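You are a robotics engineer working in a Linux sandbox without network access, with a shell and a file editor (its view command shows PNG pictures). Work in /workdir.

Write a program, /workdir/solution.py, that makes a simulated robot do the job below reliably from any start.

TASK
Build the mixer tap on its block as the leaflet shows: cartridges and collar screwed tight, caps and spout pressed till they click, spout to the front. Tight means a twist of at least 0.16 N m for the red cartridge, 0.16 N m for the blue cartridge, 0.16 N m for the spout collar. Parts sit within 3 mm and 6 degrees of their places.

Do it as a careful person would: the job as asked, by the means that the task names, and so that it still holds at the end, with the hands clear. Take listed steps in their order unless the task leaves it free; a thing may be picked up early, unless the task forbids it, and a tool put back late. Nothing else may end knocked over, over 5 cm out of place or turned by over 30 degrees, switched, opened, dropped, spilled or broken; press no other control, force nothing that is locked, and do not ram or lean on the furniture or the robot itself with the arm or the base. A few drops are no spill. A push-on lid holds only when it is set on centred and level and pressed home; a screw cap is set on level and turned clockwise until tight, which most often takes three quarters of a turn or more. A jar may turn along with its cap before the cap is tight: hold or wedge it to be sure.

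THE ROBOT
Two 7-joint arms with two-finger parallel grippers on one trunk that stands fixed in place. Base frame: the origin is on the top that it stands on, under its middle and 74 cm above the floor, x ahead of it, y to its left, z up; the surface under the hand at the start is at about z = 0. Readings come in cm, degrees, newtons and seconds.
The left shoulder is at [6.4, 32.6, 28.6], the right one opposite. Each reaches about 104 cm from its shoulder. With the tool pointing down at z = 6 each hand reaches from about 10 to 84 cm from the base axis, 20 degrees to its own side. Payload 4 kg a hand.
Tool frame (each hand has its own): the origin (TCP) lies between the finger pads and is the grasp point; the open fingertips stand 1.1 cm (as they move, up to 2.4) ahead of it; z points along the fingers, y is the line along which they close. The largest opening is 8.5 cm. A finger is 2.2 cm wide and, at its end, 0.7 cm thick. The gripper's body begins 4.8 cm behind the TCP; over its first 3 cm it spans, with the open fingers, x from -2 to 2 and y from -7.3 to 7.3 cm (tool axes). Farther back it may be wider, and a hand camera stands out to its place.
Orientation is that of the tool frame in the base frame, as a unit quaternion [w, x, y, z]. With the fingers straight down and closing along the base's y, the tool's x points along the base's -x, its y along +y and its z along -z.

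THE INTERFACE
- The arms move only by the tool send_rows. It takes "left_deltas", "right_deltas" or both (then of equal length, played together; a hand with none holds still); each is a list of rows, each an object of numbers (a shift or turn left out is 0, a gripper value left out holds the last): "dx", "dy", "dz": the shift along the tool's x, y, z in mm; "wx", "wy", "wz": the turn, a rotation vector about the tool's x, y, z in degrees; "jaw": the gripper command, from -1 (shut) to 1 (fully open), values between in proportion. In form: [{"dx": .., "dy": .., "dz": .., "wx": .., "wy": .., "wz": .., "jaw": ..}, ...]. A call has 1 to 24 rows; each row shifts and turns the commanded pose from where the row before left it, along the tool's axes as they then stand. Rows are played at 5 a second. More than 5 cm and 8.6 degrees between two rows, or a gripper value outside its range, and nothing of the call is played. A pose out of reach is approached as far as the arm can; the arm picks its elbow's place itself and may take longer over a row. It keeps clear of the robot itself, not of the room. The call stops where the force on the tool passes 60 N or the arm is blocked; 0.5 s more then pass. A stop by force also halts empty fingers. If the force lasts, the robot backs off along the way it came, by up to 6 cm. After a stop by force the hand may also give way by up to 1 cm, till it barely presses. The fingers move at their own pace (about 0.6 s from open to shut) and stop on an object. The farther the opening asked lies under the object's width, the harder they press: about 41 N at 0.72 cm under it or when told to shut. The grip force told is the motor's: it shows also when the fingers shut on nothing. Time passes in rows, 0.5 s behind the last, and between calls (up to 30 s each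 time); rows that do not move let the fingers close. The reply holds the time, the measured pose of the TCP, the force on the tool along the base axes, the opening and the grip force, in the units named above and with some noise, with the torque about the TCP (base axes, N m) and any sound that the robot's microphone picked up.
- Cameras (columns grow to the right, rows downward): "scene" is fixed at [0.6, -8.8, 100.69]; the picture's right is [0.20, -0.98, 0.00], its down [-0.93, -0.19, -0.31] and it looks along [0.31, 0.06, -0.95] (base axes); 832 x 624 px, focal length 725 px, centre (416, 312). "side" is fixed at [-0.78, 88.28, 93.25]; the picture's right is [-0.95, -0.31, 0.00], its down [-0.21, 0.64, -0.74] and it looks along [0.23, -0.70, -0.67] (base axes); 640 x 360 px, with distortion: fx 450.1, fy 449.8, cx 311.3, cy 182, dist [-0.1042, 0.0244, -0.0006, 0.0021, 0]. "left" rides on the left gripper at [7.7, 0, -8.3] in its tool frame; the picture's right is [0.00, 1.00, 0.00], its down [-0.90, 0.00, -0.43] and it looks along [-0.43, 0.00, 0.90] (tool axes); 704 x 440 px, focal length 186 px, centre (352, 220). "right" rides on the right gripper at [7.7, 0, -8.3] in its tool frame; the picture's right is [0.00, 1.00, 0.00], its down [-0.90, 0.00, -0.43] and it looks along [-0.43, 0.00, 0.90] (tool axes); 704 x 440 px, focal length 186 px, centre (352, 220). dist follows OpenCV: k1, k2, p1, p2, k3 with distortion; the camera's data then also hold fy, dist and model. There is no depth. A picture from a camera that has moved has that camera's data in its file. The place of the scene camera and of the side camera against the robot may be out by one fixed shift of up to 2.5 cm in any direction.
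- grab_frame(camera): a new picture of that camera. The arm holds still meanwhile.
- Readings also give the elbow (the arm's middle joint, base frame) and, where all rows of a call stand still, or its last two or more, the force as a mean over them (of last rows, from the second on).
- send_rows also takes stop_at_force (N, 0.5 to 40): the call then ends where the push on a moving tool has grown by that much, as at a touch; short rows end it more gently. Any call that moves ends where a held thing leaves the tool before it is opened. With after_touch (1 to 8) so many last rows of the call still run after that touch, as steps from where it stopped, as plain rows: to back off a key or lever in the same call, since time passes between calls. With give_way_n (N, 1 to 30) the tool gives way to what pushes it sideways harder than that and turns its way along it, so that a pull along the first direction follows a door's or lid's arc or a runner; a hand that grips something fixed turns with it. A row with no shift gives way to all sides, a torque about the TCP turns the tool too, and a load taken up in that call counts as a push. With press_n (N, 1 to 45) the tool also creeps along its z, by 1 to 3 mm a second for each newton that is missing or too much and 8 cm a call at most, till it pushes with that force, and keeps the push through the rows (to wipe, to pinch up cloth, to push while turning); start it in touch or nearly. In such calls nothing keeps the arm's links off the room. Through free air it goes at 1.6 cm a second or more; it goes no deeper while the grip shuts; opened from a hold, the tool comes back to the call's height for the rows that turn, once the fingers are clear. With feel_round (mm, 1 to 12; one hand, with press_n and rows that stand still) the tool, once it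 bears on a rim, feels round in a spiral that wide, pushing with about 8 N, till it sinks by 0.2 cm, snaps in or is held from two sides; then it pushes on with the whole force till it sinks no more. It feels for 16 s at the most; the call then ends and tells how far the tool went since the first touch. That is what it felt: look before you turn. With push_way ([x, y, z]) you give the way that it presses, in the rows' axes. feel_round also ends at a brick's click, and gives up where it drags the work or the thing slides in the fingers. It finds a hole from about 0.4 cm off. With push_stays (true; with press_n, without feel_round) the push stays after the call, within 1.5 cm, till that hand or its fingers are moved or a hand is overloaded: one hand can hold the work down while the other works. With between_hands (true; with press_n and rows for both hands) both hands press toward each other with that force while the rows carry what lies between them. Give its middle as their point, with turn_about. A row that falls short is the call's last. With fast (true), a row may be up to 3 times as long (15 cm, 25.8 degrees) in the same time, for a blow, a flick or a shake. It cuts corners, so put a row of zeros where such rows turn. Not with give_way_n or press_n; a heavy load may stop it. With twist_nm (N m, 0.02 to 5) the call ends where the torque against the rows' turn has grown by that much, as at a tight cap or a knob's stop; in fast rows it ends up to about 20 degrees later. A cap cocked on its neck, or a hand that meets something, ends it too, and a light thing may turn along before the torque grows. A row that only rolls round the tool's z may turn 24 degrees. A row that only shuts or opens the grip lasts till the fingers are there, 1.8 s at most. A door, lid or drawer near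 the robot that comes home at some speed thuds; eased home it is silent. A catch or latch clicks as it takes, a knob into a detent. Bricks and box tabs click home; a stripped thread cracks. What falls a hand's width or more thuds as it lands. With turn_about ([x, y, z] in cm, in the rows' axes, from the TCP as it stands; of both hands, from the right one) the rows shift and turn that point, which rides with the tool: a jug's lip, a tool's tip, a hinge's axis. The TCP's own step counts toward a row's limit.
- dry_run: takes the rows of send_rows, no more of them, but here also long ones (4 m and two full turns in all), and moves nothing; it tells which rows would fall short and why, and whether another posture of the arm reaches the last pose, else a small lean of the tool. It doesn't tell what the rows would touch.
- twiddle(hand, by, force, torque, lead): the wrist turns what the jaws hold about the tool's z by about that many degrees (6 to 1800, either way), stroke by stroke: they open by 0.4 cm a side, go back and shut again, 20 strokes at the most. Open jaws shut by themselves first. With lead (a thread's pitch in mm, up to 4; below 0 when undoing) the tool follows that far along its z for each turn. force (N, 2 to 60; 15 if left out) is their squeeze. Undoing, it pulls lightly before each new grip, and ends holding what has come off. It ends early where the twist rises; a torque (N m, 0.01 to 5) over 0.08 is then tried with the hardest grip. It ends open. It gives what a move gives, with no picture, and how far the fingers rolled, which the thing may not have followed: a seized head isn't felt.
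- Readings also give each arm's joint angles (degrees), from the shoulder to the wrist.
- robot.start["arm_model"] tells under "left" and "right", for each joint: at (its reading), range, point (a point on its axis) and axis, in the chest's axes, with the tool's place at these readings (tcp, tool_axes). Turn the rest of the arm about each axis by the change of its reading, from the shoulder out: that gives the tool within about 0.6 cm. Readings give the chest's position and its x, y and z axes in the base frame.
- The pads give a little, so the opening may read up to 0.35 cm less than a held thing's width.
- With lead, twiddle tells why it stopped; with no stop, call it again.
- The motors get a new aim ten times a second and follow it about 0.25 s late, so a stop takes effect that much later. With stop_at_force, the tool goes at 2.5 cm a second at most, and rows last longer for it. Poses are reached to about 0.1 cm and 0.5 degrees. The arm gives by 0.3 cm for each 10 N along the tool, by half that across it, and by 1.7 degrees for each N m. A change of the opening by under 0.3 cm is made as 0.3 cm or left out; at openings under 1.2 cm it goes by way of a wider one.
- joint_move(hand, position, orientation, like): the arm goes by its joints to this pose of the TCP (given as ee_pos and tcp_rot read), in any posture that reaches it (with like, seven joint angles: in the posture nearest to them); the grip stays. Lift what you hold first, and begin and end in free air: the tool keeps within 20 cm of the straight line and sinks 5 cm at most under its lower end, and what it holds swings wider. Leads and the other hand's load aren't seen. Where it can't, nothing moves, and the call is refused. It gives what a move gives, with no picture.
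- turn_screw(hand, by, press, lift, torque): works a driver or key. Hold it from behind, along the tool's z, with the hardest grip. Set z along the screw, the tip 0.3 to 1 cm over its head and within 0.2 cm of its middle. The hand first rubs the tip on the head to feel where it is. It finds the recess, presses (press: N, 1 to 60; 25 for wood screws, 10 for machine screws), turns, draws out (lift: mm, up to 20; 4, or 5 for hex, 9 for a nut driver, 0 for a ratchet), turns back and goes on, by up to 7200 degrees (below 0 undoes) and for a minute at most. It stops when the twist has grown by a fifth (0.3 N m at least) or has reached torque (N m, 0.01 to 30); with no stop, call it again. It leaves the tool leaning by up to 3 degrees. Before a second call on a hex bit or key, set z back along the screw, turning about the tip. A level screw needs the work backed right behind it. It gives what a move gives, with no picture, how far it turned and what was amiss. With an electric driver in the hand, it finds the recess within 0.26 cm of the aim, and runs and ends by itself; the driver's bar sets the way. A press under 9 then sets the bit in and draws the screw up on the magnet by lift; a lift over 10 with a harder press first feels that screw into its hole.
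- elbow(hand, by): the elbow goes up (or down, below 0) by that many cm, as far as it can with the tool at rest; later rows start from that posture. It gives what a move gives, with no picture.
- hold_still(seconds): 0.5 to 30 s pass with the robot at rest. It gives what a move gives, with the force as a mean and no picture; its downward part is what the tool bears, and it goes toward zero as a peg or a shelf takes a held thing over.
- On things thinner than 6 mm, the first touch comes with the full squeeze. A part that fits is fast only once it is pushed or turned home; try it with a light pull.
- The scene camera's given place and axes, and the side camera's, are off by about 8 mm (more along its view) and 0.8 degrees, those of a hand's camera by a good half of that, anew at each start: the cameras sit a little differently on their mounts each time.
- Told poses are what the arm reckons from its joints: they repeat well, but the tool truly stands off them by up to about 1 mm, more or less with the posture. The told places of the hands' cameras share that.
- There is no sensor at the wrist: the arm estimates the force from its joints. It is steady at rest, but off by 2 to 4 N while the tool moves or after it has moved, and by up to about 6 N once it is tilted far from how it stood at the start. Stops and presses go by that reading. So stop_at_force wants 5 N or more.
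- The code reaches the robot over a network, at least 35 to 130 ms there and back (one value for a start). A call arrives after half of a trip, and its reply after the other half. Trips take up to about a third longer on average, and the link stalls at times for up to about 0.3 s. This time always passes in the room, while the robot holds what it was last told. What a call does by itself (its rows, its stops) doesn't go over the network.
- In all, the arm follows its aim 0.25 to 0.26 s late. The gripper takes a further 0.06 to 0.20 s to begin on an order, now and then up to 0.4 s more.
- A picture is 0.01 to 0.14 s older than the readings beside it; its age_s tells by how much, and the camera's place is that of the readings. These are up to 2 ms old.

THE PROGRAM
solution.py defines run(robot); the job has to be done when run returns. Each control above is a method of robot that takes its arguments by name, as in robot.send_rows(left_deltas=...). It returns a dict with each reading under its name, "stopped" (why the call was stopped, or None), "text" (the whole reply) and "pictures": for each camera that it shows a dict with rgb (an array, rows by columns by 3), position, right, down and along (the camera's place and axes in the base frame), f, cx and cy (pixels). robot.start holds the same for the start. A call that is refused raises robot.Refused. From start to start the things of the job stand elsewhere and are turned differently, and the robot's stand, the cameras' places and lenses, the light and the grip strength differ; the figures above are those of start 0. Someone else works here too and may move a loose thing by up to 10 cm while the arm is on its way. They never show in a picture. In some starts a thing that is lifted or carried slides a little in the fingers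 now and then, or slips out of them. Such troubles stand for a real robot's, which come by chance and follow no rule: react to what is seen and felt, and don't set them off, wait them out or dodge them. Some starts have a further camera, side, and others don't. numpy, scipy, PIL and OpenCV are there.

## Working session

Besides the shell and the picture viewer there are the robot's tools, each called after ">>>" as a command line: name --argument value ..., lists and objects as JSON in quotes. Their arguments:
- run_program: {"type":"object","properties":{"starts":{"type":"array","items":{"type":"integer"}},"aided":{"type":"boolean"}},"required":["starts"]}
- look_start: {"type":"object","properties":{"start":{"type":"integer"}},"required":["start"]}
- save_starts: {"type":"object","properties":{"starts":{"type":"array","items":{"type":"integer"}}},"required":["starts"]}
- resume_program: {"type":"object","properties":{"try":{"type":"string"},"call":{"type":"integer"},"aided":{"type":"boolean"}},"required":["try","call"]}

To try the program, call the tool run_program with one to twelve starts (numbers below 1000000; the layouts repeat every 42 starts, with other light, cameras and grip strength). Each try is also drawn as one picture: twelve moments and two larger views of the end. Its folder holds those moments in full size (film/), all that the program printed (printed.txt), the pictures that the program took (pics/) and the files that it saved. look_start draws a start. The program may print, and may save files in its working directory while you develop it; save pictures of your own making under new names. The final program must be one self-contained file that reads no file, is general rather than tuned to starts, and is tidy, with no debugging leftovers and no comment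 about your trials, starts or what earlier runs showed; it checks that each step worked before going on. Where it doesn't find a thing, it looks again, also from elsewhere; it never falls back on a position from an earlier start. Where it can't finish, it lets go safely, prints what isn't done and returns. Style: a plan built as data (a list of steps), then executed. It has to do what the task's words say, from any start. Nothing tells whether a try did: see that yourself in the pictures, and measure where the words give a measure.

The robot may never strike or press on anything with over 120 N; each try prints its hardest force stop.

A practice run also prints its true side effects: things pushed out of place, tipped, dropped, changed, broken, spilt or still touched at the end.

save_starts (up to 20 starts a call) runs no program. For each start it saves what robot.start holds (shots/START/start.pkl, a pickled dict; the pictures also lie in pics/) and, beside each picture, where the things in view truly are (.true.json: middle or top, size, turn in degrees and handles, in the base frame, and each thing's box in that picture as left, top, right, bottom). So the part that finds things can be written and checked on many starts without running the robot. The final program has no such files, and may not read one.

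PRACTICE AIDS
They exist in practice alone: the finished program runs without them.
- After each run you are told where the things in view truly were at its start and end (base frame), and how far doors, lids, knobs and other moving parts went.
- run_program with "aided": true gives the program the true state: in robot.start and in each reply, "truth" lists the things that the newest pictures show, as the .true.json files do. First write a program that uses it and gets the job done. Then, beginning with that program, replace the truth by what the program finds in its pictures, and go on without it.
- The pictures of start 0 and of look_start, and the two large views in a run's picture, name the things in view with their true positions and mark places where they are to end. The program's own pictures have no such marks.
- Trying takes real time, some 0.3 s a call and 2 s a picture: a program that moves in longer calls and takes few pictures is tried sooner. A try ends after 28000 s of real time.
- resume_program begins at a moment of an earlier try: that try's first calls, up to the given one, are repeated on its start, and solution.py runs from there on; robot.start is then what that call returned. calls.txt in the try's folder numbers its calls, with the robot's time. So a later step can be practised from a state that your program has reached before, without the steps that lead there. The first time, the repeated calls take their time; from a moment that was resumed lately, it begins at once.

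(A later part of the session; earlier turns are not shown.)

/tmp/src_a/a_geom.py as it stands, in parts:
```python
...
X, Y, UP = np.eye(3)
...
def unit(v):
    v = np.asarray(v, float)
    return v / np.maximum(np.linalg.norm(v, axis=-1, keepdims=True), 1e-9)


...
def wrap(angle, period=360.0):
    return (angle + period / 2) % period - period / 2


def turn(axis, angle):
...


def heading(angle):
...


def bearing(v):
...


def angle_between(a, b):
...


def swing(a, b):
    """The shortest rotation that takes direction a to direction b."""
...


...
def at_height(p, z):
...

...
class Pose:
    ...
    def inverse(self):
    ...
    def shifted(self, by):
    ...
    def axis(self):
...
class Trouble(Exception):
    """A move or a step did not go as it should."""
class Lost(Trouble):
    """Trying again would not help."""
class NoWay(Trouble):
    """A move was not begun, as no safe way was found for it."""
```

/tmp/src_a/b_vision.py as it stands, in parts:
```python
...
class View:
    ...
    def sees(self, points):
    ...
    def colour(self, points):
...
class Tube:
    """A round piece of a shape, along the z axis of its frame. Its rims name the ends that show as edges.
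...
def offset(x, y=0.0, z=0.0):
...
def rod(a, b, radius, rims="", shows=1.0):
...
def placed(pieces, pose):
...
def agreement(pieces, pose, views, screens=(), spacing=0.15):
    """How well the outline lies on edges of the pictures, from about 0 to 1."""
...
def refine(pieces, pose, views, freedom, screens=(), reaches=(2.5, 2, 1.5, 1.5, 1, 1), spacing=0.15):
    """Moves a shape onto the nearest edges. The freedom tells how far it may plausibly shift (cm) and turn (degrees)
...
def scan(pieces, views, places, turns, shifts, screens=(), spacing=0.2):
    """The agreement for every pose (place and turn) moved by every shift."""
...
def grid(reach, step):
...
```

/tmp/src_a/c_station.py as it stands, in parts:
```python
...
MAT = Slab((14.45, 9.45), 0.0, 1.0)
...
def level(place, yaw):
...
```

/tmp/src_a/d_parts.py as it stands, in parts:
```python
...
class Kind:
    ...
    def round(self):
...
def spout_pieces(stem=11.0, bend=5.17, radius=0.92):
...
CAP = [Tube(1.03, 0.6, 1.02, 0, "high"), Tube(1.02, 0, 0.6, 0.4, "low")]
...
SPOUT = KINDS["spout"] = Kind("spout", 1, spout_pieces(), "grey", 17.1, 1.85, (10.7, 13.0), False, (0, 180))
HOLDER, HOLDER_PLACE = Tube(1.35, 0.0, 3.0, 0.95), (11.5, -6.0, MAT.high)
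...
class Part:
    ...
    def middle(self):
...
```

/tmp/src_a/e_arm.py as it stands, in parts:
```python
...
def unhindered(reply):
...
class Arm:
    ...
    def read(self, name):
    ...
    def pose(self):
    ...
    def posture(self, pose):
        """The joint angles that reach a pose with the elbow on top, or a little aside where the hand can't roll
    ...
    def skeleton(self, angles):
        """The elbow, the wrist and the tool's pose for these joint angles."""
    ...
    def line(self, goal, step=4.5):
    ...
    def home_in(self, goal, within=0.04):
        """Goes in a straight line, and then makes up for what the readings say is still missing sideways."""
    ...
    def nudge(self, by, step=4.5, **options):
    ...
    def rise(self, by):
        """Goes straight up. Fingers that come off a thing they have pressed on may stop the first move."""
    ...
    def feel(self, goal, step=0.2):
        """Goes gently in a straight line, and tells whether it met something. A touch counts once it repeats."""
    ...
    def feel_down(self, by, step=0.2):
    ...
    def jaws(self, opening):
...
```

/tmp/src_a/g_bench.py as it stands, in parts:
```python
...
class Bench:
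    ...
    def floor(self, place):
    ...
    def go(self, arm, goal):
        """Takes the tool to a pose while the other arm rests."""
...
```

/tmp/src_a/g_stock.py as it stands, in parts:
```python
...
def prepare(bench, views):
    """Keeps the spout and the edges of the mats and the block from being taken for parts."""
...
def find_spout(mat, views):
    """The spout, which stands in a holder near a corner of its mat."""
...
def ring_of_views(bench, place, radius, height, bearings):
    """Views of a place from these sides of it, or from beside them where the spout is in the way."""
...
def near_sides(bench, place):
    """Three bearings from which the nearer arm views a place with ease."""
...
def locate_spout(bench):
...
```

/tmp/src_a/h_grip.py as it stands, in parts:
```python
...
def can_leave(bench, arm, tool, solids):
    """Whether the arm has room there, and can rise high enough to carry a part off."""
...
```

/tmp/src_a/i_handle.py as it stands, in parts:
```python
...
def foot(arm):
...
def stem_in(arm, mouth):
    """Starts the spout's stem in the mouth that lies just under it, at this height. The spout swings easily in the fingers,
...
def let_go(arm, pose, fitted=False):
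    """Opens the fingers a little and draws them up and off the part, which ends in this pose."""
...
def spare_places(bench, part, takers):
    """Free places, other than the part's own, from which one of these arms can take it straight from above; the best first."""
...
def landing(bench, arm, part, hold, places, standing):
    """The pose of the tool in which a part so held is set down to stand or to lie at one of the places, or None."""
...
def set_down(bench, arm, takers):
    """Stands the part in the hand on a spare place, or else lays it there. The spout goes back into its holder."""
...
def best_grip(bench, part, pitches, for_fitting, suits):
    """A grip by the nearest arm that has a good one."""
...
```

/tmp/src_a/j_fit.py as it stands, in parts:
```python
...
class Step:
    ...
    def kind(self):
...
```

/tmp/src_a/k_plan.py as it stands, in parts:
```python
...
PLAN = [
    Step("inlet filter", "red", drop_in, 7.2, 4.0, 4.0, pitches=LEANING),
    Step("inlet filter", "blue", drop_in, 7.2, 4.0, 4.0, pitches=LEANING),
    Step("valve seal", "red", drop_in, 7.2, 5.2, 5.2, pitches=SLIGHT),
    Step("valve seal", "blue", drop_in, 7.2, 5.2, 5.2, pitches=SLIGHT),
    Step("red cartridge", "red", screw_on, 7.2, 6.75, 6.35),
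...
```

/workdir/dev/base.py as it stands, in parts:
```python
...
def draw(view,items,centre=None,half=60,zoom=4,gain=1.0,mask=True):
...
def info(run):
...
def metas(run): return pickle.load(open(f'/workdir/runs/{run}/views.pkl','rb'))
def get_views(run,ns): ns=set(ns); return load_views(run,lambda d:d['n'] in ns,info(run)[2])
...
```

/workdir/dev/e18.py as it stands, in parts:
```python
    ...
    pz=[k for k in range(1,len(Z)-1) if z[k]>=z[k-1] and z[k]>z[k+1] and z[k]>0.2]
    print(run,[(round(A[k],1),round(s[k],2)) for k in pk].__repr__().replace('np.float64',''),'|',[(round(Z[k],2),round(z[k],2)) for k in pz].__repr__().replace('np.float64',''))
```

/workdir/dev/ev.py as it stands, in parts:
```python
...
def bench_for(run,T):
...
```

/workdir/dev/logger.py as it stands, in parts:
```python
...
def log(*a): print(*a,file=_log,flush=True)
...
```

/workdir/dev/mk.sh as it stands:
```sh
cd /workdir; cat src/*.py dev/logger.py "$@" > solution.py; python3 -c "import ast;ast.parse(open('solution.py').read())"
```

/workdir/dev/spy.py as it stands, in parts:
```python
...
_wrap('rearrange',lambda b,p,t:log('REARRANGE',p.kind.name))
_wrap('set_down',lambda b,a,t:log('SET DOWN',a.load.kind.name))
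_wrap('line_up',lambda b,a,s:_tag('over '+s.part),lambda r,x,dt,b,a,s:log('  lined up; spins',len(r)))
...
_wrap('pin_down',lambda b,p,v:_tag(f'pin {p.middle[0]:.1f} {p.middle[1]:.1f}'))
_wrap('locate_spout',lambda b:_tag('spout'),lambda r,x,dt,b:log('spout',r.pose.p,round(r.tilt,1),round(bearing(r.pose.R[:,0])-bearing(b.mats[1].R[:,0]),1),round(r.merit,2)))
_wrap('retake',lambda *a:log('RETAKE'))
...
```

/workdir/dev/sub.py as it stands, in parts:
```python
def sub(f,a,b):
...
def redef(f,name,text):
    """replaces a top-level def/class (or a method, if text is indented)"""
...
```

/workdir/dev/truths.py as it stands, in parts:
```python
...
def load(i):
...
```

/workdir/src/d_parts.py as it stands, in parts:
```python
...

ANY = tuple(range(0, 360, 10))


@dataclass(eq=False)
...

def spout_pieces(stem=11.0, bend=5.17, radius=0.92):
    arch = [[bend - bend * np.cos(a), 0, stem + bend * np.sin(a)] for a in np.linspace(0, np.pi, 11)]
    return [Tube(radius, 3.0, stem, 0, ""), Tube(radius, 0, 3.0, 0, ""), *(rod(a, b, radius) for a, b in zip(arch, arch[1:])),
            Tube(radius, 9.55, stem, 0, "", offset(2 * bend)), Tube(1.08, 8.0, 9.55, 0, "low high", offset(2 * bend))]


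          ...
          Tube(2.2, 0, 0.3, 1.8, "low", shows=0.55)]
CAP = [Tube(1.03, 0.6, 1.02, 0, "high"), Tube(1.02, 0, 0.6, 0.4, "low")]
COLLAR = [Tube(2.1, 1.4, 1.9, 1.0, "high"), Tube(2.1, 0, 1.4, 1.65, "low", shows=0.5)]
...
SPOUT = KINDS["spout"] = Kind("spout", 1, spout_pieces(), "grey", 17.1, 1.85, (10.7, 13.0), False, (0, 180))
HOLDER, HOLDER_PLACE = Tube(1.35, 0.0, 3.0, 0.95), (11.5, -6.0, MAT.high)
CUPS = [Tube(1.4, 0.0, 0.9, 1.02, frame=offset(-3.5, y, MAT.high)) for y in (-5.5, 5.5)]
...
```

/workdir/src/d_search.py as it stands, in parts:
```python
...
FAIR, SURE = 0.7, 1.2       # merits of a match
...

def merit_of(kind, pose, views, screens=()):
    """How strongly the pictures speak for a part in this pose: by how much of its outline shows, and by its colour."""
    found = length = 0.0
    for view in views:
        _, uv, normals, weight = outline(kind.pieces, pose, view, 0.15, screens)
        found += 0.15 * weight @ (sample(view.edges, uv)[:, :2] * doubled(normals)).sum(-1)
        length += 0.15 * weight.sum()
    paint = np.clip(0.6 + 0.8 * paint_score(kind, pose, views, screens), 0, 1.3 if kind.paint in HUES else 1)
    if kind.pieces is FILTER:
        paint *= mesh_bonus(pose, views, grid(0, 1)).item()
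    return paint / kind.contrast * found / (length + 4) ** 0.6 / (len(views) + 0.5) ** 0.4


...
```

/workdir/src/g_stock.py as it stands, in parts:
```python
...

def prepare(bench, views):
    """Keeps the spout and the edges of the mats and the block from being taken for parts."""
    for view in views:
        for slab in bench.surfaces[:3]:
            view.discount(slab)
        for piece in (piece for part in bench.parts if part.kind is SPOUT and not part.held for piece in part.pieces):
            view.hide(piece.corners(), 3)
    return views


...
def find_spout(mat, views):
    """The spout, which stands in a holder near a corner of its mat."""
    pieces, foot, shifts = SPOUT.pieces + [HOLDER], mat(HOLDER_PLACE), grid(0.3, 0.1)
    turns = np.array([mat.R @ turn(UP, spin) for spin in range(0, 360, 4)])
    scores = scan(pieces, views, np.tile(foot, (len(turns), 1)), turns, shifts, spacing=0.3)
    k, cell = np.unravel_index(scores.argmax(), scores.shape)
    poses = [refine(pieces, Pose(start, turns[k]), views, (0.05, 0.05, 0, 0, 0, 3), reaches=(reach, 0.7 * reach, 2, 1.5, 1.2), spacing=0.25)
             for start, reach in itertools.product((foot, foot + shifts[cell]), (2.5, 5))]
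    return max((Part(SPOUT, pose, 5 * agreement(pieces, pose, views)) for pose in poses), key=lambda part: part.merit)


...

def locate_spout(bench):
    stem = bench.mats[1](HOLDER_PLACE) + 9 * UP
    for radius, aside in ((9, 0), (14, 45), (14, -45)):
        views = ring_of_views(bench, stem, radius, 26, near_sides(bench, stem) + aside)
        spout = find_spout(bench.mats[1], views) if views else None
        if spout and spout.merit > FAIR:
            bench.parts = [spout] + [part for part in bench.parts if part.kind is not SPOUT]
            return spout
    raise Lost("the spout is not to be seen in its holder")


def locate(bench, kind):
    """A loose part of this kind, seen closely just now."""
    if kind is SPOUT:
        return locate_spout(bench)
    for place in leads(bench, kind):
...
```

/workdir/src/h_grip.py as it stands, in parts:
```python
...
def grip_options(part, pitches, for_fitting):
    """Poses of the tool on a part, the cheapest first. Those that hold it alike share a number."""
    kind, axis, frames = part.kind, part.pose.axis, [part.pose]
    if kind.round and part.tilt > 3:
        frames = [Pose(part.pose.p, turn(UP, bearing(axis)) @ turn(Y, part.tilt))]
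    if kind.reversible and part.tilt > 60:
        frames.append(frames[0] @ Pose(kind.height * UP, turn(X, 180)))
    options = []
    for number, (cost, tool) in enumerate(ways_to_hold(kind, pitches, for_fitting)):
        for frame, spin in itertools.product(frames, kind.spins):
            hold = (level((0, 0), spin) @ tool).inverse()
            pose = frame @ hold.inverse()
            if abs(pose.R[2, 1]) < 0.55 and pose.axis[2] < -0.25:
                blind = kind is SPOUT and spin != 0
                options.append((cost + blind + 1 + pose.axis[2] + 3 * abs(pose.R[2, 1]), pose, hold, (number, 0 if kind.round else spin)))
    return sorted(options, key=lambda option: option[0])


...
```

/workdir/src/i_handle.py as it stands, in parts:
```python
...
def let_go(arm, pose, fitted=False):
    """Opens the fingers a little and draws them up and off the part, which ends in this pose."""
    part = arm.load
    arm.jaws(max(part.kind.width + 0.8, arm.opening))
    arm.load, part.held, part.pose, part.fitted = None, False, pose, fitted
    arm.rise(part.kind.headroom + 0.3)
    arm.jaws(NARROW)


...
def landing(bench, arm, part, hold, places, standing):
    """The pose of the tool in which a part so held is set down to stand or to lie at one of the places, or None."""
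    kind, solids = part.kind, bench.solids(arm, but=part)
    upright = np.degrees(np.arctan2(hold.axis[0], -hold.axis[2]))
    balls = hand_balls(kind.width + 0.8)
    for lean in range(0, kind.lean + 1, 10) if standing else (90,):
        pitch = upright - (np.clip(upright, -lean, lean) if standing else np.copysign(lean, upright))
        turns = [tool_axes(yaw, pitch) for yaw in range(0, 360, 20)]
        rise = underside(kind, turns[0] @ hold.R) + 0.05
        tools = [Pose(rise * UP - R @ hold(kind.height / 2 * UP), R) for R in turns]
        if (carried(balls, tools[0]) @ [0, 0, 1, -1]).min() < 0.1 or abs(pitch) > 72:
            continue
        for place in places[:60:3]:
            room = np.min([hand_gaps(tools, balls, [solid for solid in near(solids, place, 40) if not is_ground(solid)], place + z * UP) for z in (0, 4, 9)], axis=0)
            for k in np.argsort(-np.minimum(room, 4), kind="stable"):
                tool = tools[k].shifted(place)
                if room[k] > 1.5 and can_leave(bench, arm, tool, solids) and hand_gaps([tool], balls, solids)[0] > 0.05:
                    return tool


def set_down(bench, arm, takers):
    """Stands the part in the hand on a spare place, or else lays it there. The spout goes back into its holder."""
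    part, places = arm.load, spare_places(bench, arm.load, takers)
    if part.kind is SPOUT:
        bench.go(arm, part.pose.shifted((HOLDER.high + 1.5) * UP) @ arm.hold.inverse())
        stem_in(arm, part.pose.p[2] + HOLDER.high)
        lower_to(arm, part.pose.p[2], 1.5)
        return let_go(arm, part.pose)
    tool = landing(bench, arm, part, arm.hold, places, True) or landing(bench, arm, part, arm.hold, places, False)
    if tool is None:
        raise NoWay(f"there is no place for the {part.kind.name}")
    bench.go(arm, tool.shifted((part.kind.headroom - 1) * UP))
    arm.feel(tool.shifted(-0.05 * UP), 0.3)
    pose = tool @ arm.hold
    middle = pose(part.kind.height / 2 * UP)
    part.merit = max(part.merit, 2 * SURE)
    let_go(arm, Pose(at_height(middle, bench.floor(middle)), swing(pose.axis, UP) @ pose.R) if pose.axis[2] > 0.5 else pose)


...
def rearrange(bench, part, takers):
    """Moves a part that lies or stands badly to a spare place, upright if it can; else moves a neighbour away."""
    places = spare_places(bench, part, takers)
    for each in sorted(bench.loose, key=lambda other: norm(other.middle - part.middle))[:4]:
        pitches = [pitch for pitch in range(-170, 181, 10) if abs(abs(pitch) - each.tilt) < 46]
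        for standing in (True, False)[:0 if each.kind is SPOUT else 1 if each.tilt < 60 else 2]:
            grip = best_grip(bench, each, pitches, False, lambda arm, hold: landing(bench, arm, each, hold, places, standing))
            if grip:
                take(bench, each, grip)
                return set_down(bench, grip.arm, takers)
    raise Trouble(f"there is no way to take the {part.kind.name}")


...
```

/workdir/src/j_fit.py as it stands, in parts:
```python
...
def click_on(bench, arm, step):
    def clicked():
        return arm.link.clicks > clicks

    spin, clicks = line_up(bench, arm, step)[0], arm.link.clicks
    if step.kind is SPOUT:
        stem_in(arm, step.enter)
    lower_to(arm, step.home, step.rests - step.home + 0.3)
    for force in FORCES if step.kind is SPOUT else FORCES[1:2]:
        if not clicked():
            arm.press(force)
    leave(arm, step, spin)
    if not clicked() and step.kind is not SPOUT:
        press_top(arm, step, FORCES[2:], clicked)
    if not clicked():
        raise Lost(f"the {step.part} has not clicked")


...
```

```bash
cd /workdir && cat > /tmp/p.py <<'E'
exec(open('/workdir/dev/sub.py').read())
sub('d_parts','CAP = [Tube(1.03, 0.6, 1.02, 0, "high"), Tube(1.02, 0, 0.6, 0.4, "low")]','CAP = [Tube(1.025, 0, 1.02), Tube(0.43, 0, 0.01, 0, "low")]')
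sub('d_search','''def merit_of(''','''def hole_bonus(pose, views):
    """A factor above 1 where the hole in a cap's underside shows dark, and below 1 where it should but does not."""
    total, count = 0.0, 0.3
    for view in views:
        facing = max(-unit(pose.inverse()(view.eye))[2] - 0.15, 0) * view.sees(pose.p)
        hole, ring = (np.log(view.colour(pose([r * heading(a) for a in range(0, 360, 45)])) + 14).mean() for r in (0.2, 0.72))
        total, count = total + facing * np.clip((ring - hole) / 0.2 - 1, -1, 1), count + facing
    return 1 + 0.4 * total / count


def merit_of(''')
sub('d_search','''    return paint / kind.contrast * found''','''    if kind.pieces is CAP:
        paint *= hole_bonus(pose, views)
    return paint / kind.contrast * found''')
sub('g_stock','5 * agreement(pieces, pose, views)) for pose in poses), key=lambda part: part.merit)\n','''5 * agreement(SPOUT.pieces, pose, views)) for pose in poses), key=lambda part: part.merit)


def find_fallen_spout(place, views):
    """The spout where it lies near a place: first the middle of its arch, and then the way in which its stem points."""
    def likeliest(pieces, middle, reach, step, sides):
        turns = np.array([turn(UP, yaw) @ turn(X, side) for yaw in range(0, 360, step) for side in sides])
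        shifts = np.vstack([grid(reach, 0.15) + z * UP for z in (-0.5, 0, 0.5)])
        scores = scan(pieces, views, np.tile(middle, (len(turns), 1)), turns, shifts, spacing=0.3)
        k, cell = np.unravel_index(scores.argmax(), scores.shape)
        return scores.max(), Pose(middle + shifts[cell], turns[k])

    pieces = placed(SPOUT.pieces, offset(-BEND, 0, -STEM))
    arches = sorted((likeliest(pieces[2:], at_height(place + step, 1.4), 4, 30, (90,)) for step in grid(16.5, 5.5)), key=lambda arch: -arch[0])
    poses = [refine(pieces, likeliest(pieces, arch.p, 0.45, 3, (90, -90))[1], views, (0.3, 0.3, 0.3, 5, 5, 3), reaches=(4, 3, 2, 2, 1.5, 1))
             for _, arch in arches[:4]]
    return max((Part(SPOUT, pose @ pieces[0].frame, 5 * agreement(pieces, pose, views)) for pose in poses), key=lambda part: part.merit)
''')
redef('d_parts','spout_pieces','''def spout_pieces(radius=0.92):
    arch = [[BEND - BEND * np.cos(a), 0, STEM + BEND * np.sin(a)] for a in np.linspace(0, np.pi, 11)]
    return [Tube(radius, 3.0, STEM, 0, ""), Tube(radius, 0, 3.0, 0, ""), *(rod(a, b, radius) for a, b in zip(arch, arch[1:])),
            Tube(radius, 9.55, STEM, 0, "", offset(2 * BEND)), Tube(1.08, 8.0, 9.55, 0, "low high", offset(2 * BEND))]
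''')
sub('d_parts','ANY = tuple(range(0, 360, 10))\n','ANY = tuple(range(0, 360, 10))\nSTEM, BEND = 11.0, 5.17     # the length of the spout\'s stem and the radius of its arch\n')
E
python3 /tmp/p.py; python3 dev/e24.py | tail -4; cat > dev/e25.py <<'E'
exec(open('/workdir/dev/ev.py').read())
for run in sorted(d for d in os.listdir('data') if d[:3] in('035','037')):
    D=[d['n'] for d in metas(run) if d['tag']=='spout']; mats=info(run)[0]
    for k in range(0,min(len(D),9),3):
        V=get_views(run,D[k:k+3]); print(run[9:],D[k],round(find_spout(mats[1],V).merit,2),end=' ')
        if run=='035_start37' or run[-1]=='0':
            t=time.process_time(); q=find_fallen_spout(mats[1](HOLDER_PLACE),V); print('fallen',round(q.merit,2),q.pose.p,round(q.tilt),f'{time.process_time()-t:.0f}s')
            if k==3: cv2.imwrite('dev/out/a.png',np.hstack([draw(v,[(SPOUT.pieces,q.pose)],q.pose([4,0,9]),(95,95),2.5,1.3,False) for v in V]))
E
python3 dev/e25.py | tail
```

```text
037_start20 586 red index cap 0 2.05 1.13
037_start20 617 blue index cap 0 1.85 1.14
037_start20 686 blue index cap 180 1.76 2.25
037_start20 724 blue index cap 180 1.6 2.21
16 923 1.16 22 900 1.27 23 816 1.24 37 921 1.11 fallen 0.89 [ 51.63 -23.63   1.82] 88 11s
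37 1006 0.09 fallen 2.0 [ 50.71 -50.29   0.96] 87 13s
37 1021 0.1 fallen 1.81 [ 50.64 -50.38   0.82] 87 14s
41 1001 1.12 47 872 1.26 56 878 1.11 10 768 1.14 fallen 0.89 [ 28.99 -31.91   0.54] 90 13s
12 876 1.35 17 811 1.24 18 856 1.17 21 887 1.28 4 873 1.38 70 1119 1.13 fallen 1.14 [ 41.75 -38.65   0.43] 89 12s
```

View /workdir/dev/out/a.png

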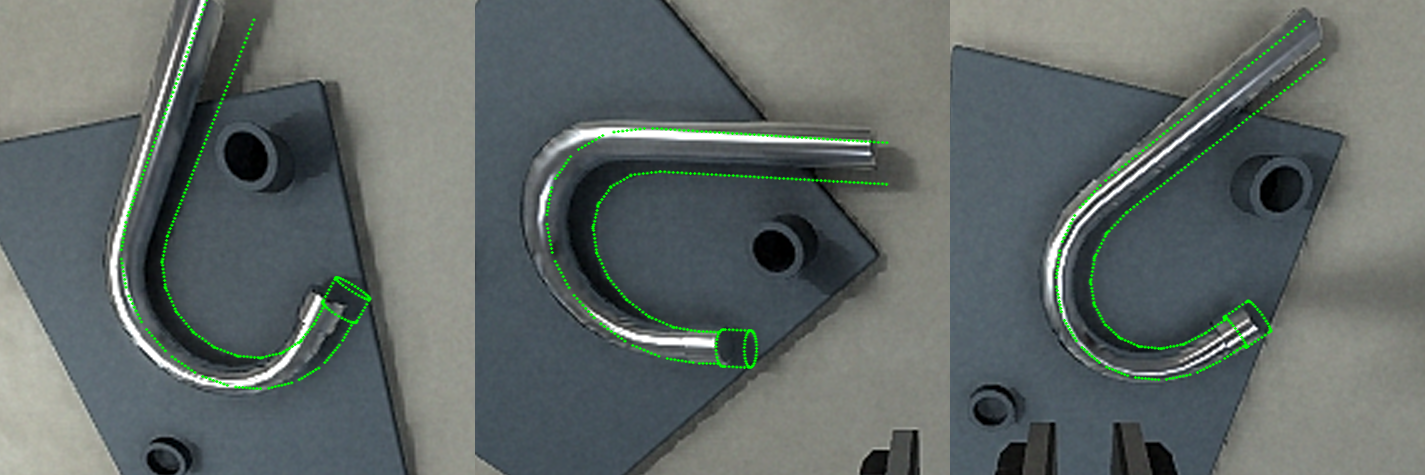

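```bash
cd /workdir && cat > /tmp/p.py <<'E'
exec(open('/workdir/dev/sub.py').read())
redef('g_stock','find_fallen_spout','''def find_fallen_spout(places, views):
    """The spout where it lies: first the middle of its arch, near one of these places, and then the way in which its stem points.
    Thinner copies of it stand for the streaks of light along it."""
    def likeliest(shapes, middle, reach, step, sides):
        turns = np.array([turn(UP, yaw) @ turn(X, side) for yaw in range(0, 360, step) for side in sides])
        shifts = np.vstack([grid(reach, 0.12) + z * UP for z in (0.92, 1.42, 1.92)]) - middle[2] * UP
        scores = sum(scan(pieces, views, np.tile(middle, (len(turns), 1)), turns, shifts, spacing=0.3) for pieces in shapes)
        k, cell = np.unravel_index(scores.argmax(), scores.shape)
        return scores.max(), Pose(middle + shifts[cell], turns[k])

    whole, *thinner = (placed(spout_pieces(radius), offset(-BEND, 0, -STEM)) for radius in (0.92, 0.45, 0.15))
    arches = sorted((likeliest([whole[2:]], at_height(place, 1.4), 4, 30, (90,)) for place in places), key=lambda arch: -arch[0])
    _, pose = max((likeliest([whole, *thinner], arch.p, 1.5, 3, (90, -90)) for _, arch in arches[:2]), key=lambda found: found[0])
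    pose = refine(whole, pose, views, (0.1, 0.1, 0.1, 2, 2, 2), reaches=(3, 2, 2, 1.5, 1))
    return Part(SPOUT, pose @ whole[0].frame, 3 * agreement(whole, pose, views))
''')
sub('/workdir/dev/e25.py','find_fallen_spout(mats[1](HOLDER_PLACE),V)','find_fallen_spout(mats[1](HOLDER_PLACE)+grid(16.5,5.5),V)')
sub('/workdir/dev/e25.py',"if d[:3] in('035','037')","if d in('035_start37','037_start70','037_start10')")
E
python3 /tmp/p.py; python3 dev/e25.py | tail
```

```text
37 921 1.11 fallen 0.77 [ 52.15 -23.13   2.6 ] 92 16s
37 1006 0.09 fallen 1.1 [ 50.69 -49.12   1.87] 89 17s
37 1021 0.1 fallen 0.98 [ 50.69 -49.21   1.73] 89 20s
10 768 1.14 fallen 0.65 [52.25 -7.7   0.25] 86 19s
70 1119 1.13 fallen 0.19 [ 42.52 -38.75   1.69] 93 20s
```

View /workdir/dev/out/a.png

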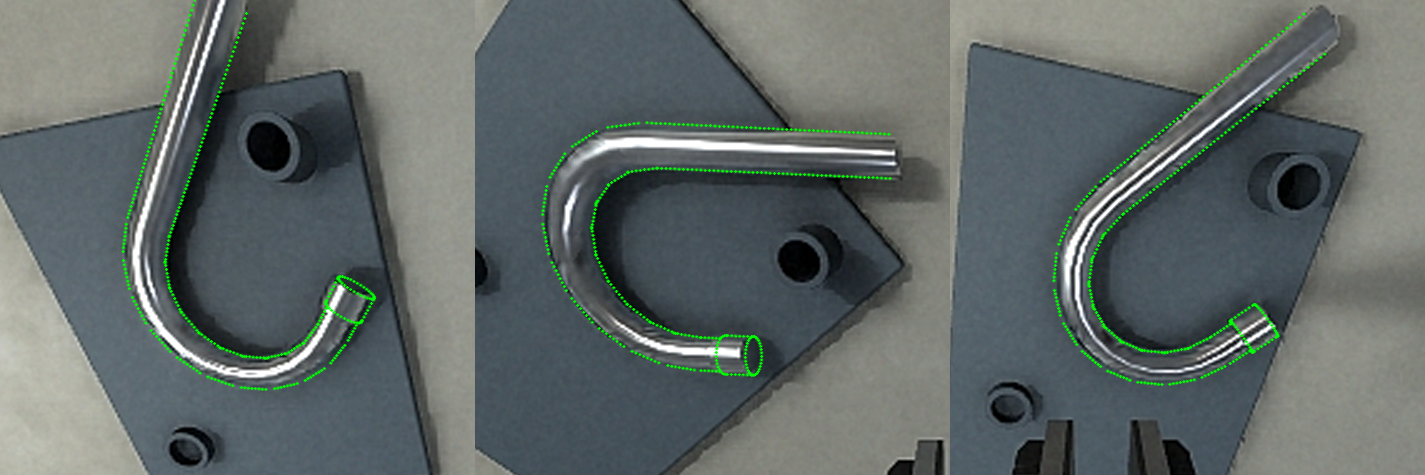

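```bash
cd /workdir && cat > /tmp/p.py <<'E'
exec(open('/workdir/dev/sub.py').read())
redef('g_stock','locate_spout','''def locate_spout(bench):
    """The spout in its holder, or else where it has fallen on its way to the block."""
    holder = bench.mats[1](HOLDER_PLACE)
    for radius, aside, share in ((9, 0, 0.4), (14, 45, 0.9), (14, -45, -0.1)):
        spout = find_spout(bench.mats[1], ring_of_views(bench, holder + 9 * UP, radius, 26, near_sides(bench, holder) + aside))
        if spout.merit < FAIR:
            place = holder + share * (bench.block.p - holder)
            views = ring_of_views(bench, place, 7, 28, near_sides(bench, place))
            arch = find_fallen_spout(place + grid(16.5, 5.5), prepare(bench, views, False)).pose([BEND, 0, STEM])
            spout = find_fallen_spout([arch], prepare(bench, ring_of_views(bench, arch, 9, 22, near_sides(bench, arch)), False))
        if spout.merit > FAIR:
            bench.parts = [spout] + [part for part in bench.parts if part.kind is not SPOUT]
            return spout
    raise Lost("the spout is not to be seen")
''')
sub('g_stock','def prepare(bench, views):','def prepare(bench, views, hide_spout=True):')
sub('g_stock','if part.kind is SPOUT and not part.held for piece in part.pieces):','if hide_spout and part.kind is SPOUT and not part.held for piece in part.pieces):')
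sub('d_parts','HOLDER, HOLDER_PLACE =','FALLEN_SPOUT = replace(SPOUT, band=(8.4, 10.2), spins=(90, 270))\nHOLDER, HOLDER_PLACE =')
sub('h_grip','''    if kind.round and part.tilt > 3:
''','''    if kind is SPOUT and not for_fitting:
        kind = FALLEN_SPOUT
    if kind.round and part.tilt > 3:
''')
redef('i_handle','stem_in','''def stem_in(arm, z):
    """Lowers the spout's foot to this height in the mouth under it. The spout swings easily between the fingers,
    so the mouth is sought by light touches along that line."""
    over, across = arm.aim, arm.aim.R[:, 1]
    for y, x in itertools.product((0, 0.25, -0.25), (0, 0.3, -0.3, 0.6, -0.6, 0.9, -0.9, 1.2, -1.2)):
        swung = x * np.cross(across, UP)
        unhindered(arm.home_in(over.shifted(swung + y * across)))
        arm.feel_down(foot(arm) - z + 0.15)
        if foot(arm) < z:
            return arm.nudge(-swung, 0.1, stop_at_force=10)
        arm.rise(over.p[2] - arm.pose.p[2])
    raise Trouble("the spout's stem does not find its way in")
''')
sub('j_fit','stem_in(arm, step.enter)','stem_in(arm, step.enter - 0.45)')
sub('i_handle','''    arm.rise(part.kind.headroom + 0.3)
''','''    if part.kind is SPOUT and arm.aim.axis[2] > -0.9:
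        unhindered(arm.nudge(-5 * arm.aim.axis, 1.5))
    arm.rise(part.kind.headroom + 0.3)
''')
sub('i_handle','''at one of the places, or None."""
    kind, solids = part.kind, bench.solids(arm, but=part)
''','''at one of the places, or None.
    The spout goes back into its holder."""
    kind, solids = part.kind, bench.solids(arm, but=part)
    if kind is SPOUT:
        tools = [bench.mats[1] @ offset(*HOLDER_PLACE) @ level((0, 0), 180 + spin) @ hold.inverse() for spin in sorted(range(-160, 181, 20), key=abs)]
        return next((tool for tool in tools if all(can_leave(bench, arm, tool.shifted(-back * tool.axis), solids) for back in (0, 5))), None)
''')
redef('i_handle','set_down','''def set_down(bench, arm, takers):
    """Stands the part in the hand on a spare place, or else lays it there."""
    part, places = arm.load, spare_places(bench, arm.load, takers)
    tool = landing(bench, arm, part, arm.hold, places, True) or landing(bench, arm, part, arm.hold, places, False)
    if tool is None:
        raise NoWay(f"there is no place for the {part.kind.name}")
    pose = tool @ arm.hold
    if part.kind is SPOUT:
        bench.go(arm, tool.shifted((HOLDER.high + 2) * UP))
        stem_in(arm, MAT.high + 1.5)
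        arm.feel_down(foot(arm) - MAT.high)
        return let_go(arm, pose)
    bench.go(arm, tool.shifted((part.kind.headroom - 1) * UP))
    arm.feel(tool.shifted(-0.05 * UP), 0.3)
    middle = pose(part.kind.height / 2 * UP)
    part.merit = max(part.merit, 2 * SURE)
    let_go(arm, Pose(at_height(middle, bench.floor(middle)), swing(pose.axis, UP) @ pose.R) if pose.axis[2] > 0.5 else pose)
''')
sub('i_handle','[:0 if each.kind is SPOUT else 1 if each.tilt < 60 else 2]','[:(each.kind is not SPOUT) + int(each.tilt > 60)]')
E
python3 /tmp/p.py; cat > dev/stress.py <<'E'

# ---- development only: drops parts on purpose ----
DROP={'spout':1,'spout collar':1,'red index cap':1,'blue index cap':1,'cross handle':1,'blue cartridge':1,'spout bush':1}
_sw=Arm.swing_to; _rng=[None]
def _swing(arm,goal,angles=None):
    _rng[0]=_rng[0] or np.random.default_rng(int(abs(LINK[0].robot.start['right_ee_pos'][0])*100))
    if arm.load and DROP.get(arm.load.kind.name) and angles is None:
        DROP[arm.load.kind.name]-=1; q=arm.angles+_rng[0].uniform(0.1,0.7)*(arm.posture(goal)-arm.angles)
        _sw(arm,arm.skeleton(q)[2],q); arm.jaws(arm.opening+1.5); arm.jaws(arm.load.kind.width-0.8); log('TROUBLE in x : DROPPED',arm.pose.p)
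        raise Trouble('dropped')
    return _sw(arm,goal,angles)
Arm.swing_to=_swing
_persist=persist
def persist(what,action,*a):
    try: return _persist(what,action,*a)
    except Trouble as e:
        if not isinstance(what,Step): raise
        print('GIVEN UP',what,e)
E
cat dev/off.sh | cut -c1-200; sh dev/mk.sh dev/spy.py dev/stress.py
cat > dev/e26.py <<'E'
exec(open('/workdir/dev/ev.py').read())
rng=np.random.default_rng(1)
for run in ('035_start37','034_start45','037_start10'):
    b=bench_for(run,[]); b.working=b.arms if '45' not in run else b.arms[1:]
    for a in b.arms: a.block=b.block
    fit=[Part(s.kind,s.place(a,0,s.home),fitted=True) for s in PLAN[:-1]]
    for k in range(6):
        h=b.mats[1](HOLDER_PLACE); c=h+rng.uniform(0,.55)*(b.block.p-h)
        p=Part(SPOUT,Pose(at_height(c,1.92),turn(UP,rng.uniform(0,360))@turn(X,rng.choice([90,-90])))@offset(-4,0,-10)); b.parts=[p]+fit; t=time.time()
        g=best_grip(b,p,[q for q in range(-170,181,10) if abs(abs(q)-90)<46],False,lambda a,h:landing(b,a,p,h,[],True))
        L=g and landing(b,g.arm,p,g.hold,[],True)
        print(run,g and (g.arm.side,round(g.cost,1),round(angle_between(g.tool.axis,-UP)),round(angle_between(L.axis,-UP)),round(wrap(bearing((L@g.hold).R[:,0])-bearing(b.mats[1].R[:,0])-180))),round(time.time()-t,1))
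E
python3 dev/e26.py | sed 's/np.float64//' | tail -20
```

```text
cd /workdir; (python3 dev/offline.py $1 > /tmp/a.txt 2>&1 & python3 dev/offline.py $2 > /tmp/b.txt 2>&1; wait; cat /tmp/a.txt /tmp/b.txt | grep -v "~^\|^^\|\^\^" | cut -c1-500 | tail -45)
035_start37 ('right', (6.0), 20, 70, 0) 0.1
035_start37 ('right', (2.9), 40, 50, 0) 0.8
035_start37 ('right', (3.1), 10, 80, -20) 0.2
035_start37 ('right', (3.4), 40, 50, 0) 0.2
035_start37 ('right', (2.7), 20, 70, 0) 0.6
035_start37 ('right', (2.8), 20, 70, 0) 0.2
034_start45 ('right', (2.6), 20, 70, -60) 0.1
034_start45 ('right', (3.3), 0, 90, -80) 0.1
034_start45 ('right', (3.9), 20, 70, -60) 0.1
034_start45 ('right', (2.1), 40, 50, -60) 0.4
034_start45 ('right', (2.6), 20, 70, 0) 0.2
034_start45 ('right', (2.7), 20, 70, -60) 0.1
037_start10 ('right', (2.7), 20, 70, 0) 0.2
037_start10 ('right', (2.2), 40, 50, 0) 0.6
037_start10 ('left', (2.1), 40, 50, 0) 0.8
037_start10 ('right', (2.6), 20, 70, 0) 0.1
037_start10 ('left', (2.8), 20, 70, -120) 0.5
037_start10 ('right', (2.6), 20, 70, 0) 0.2
```

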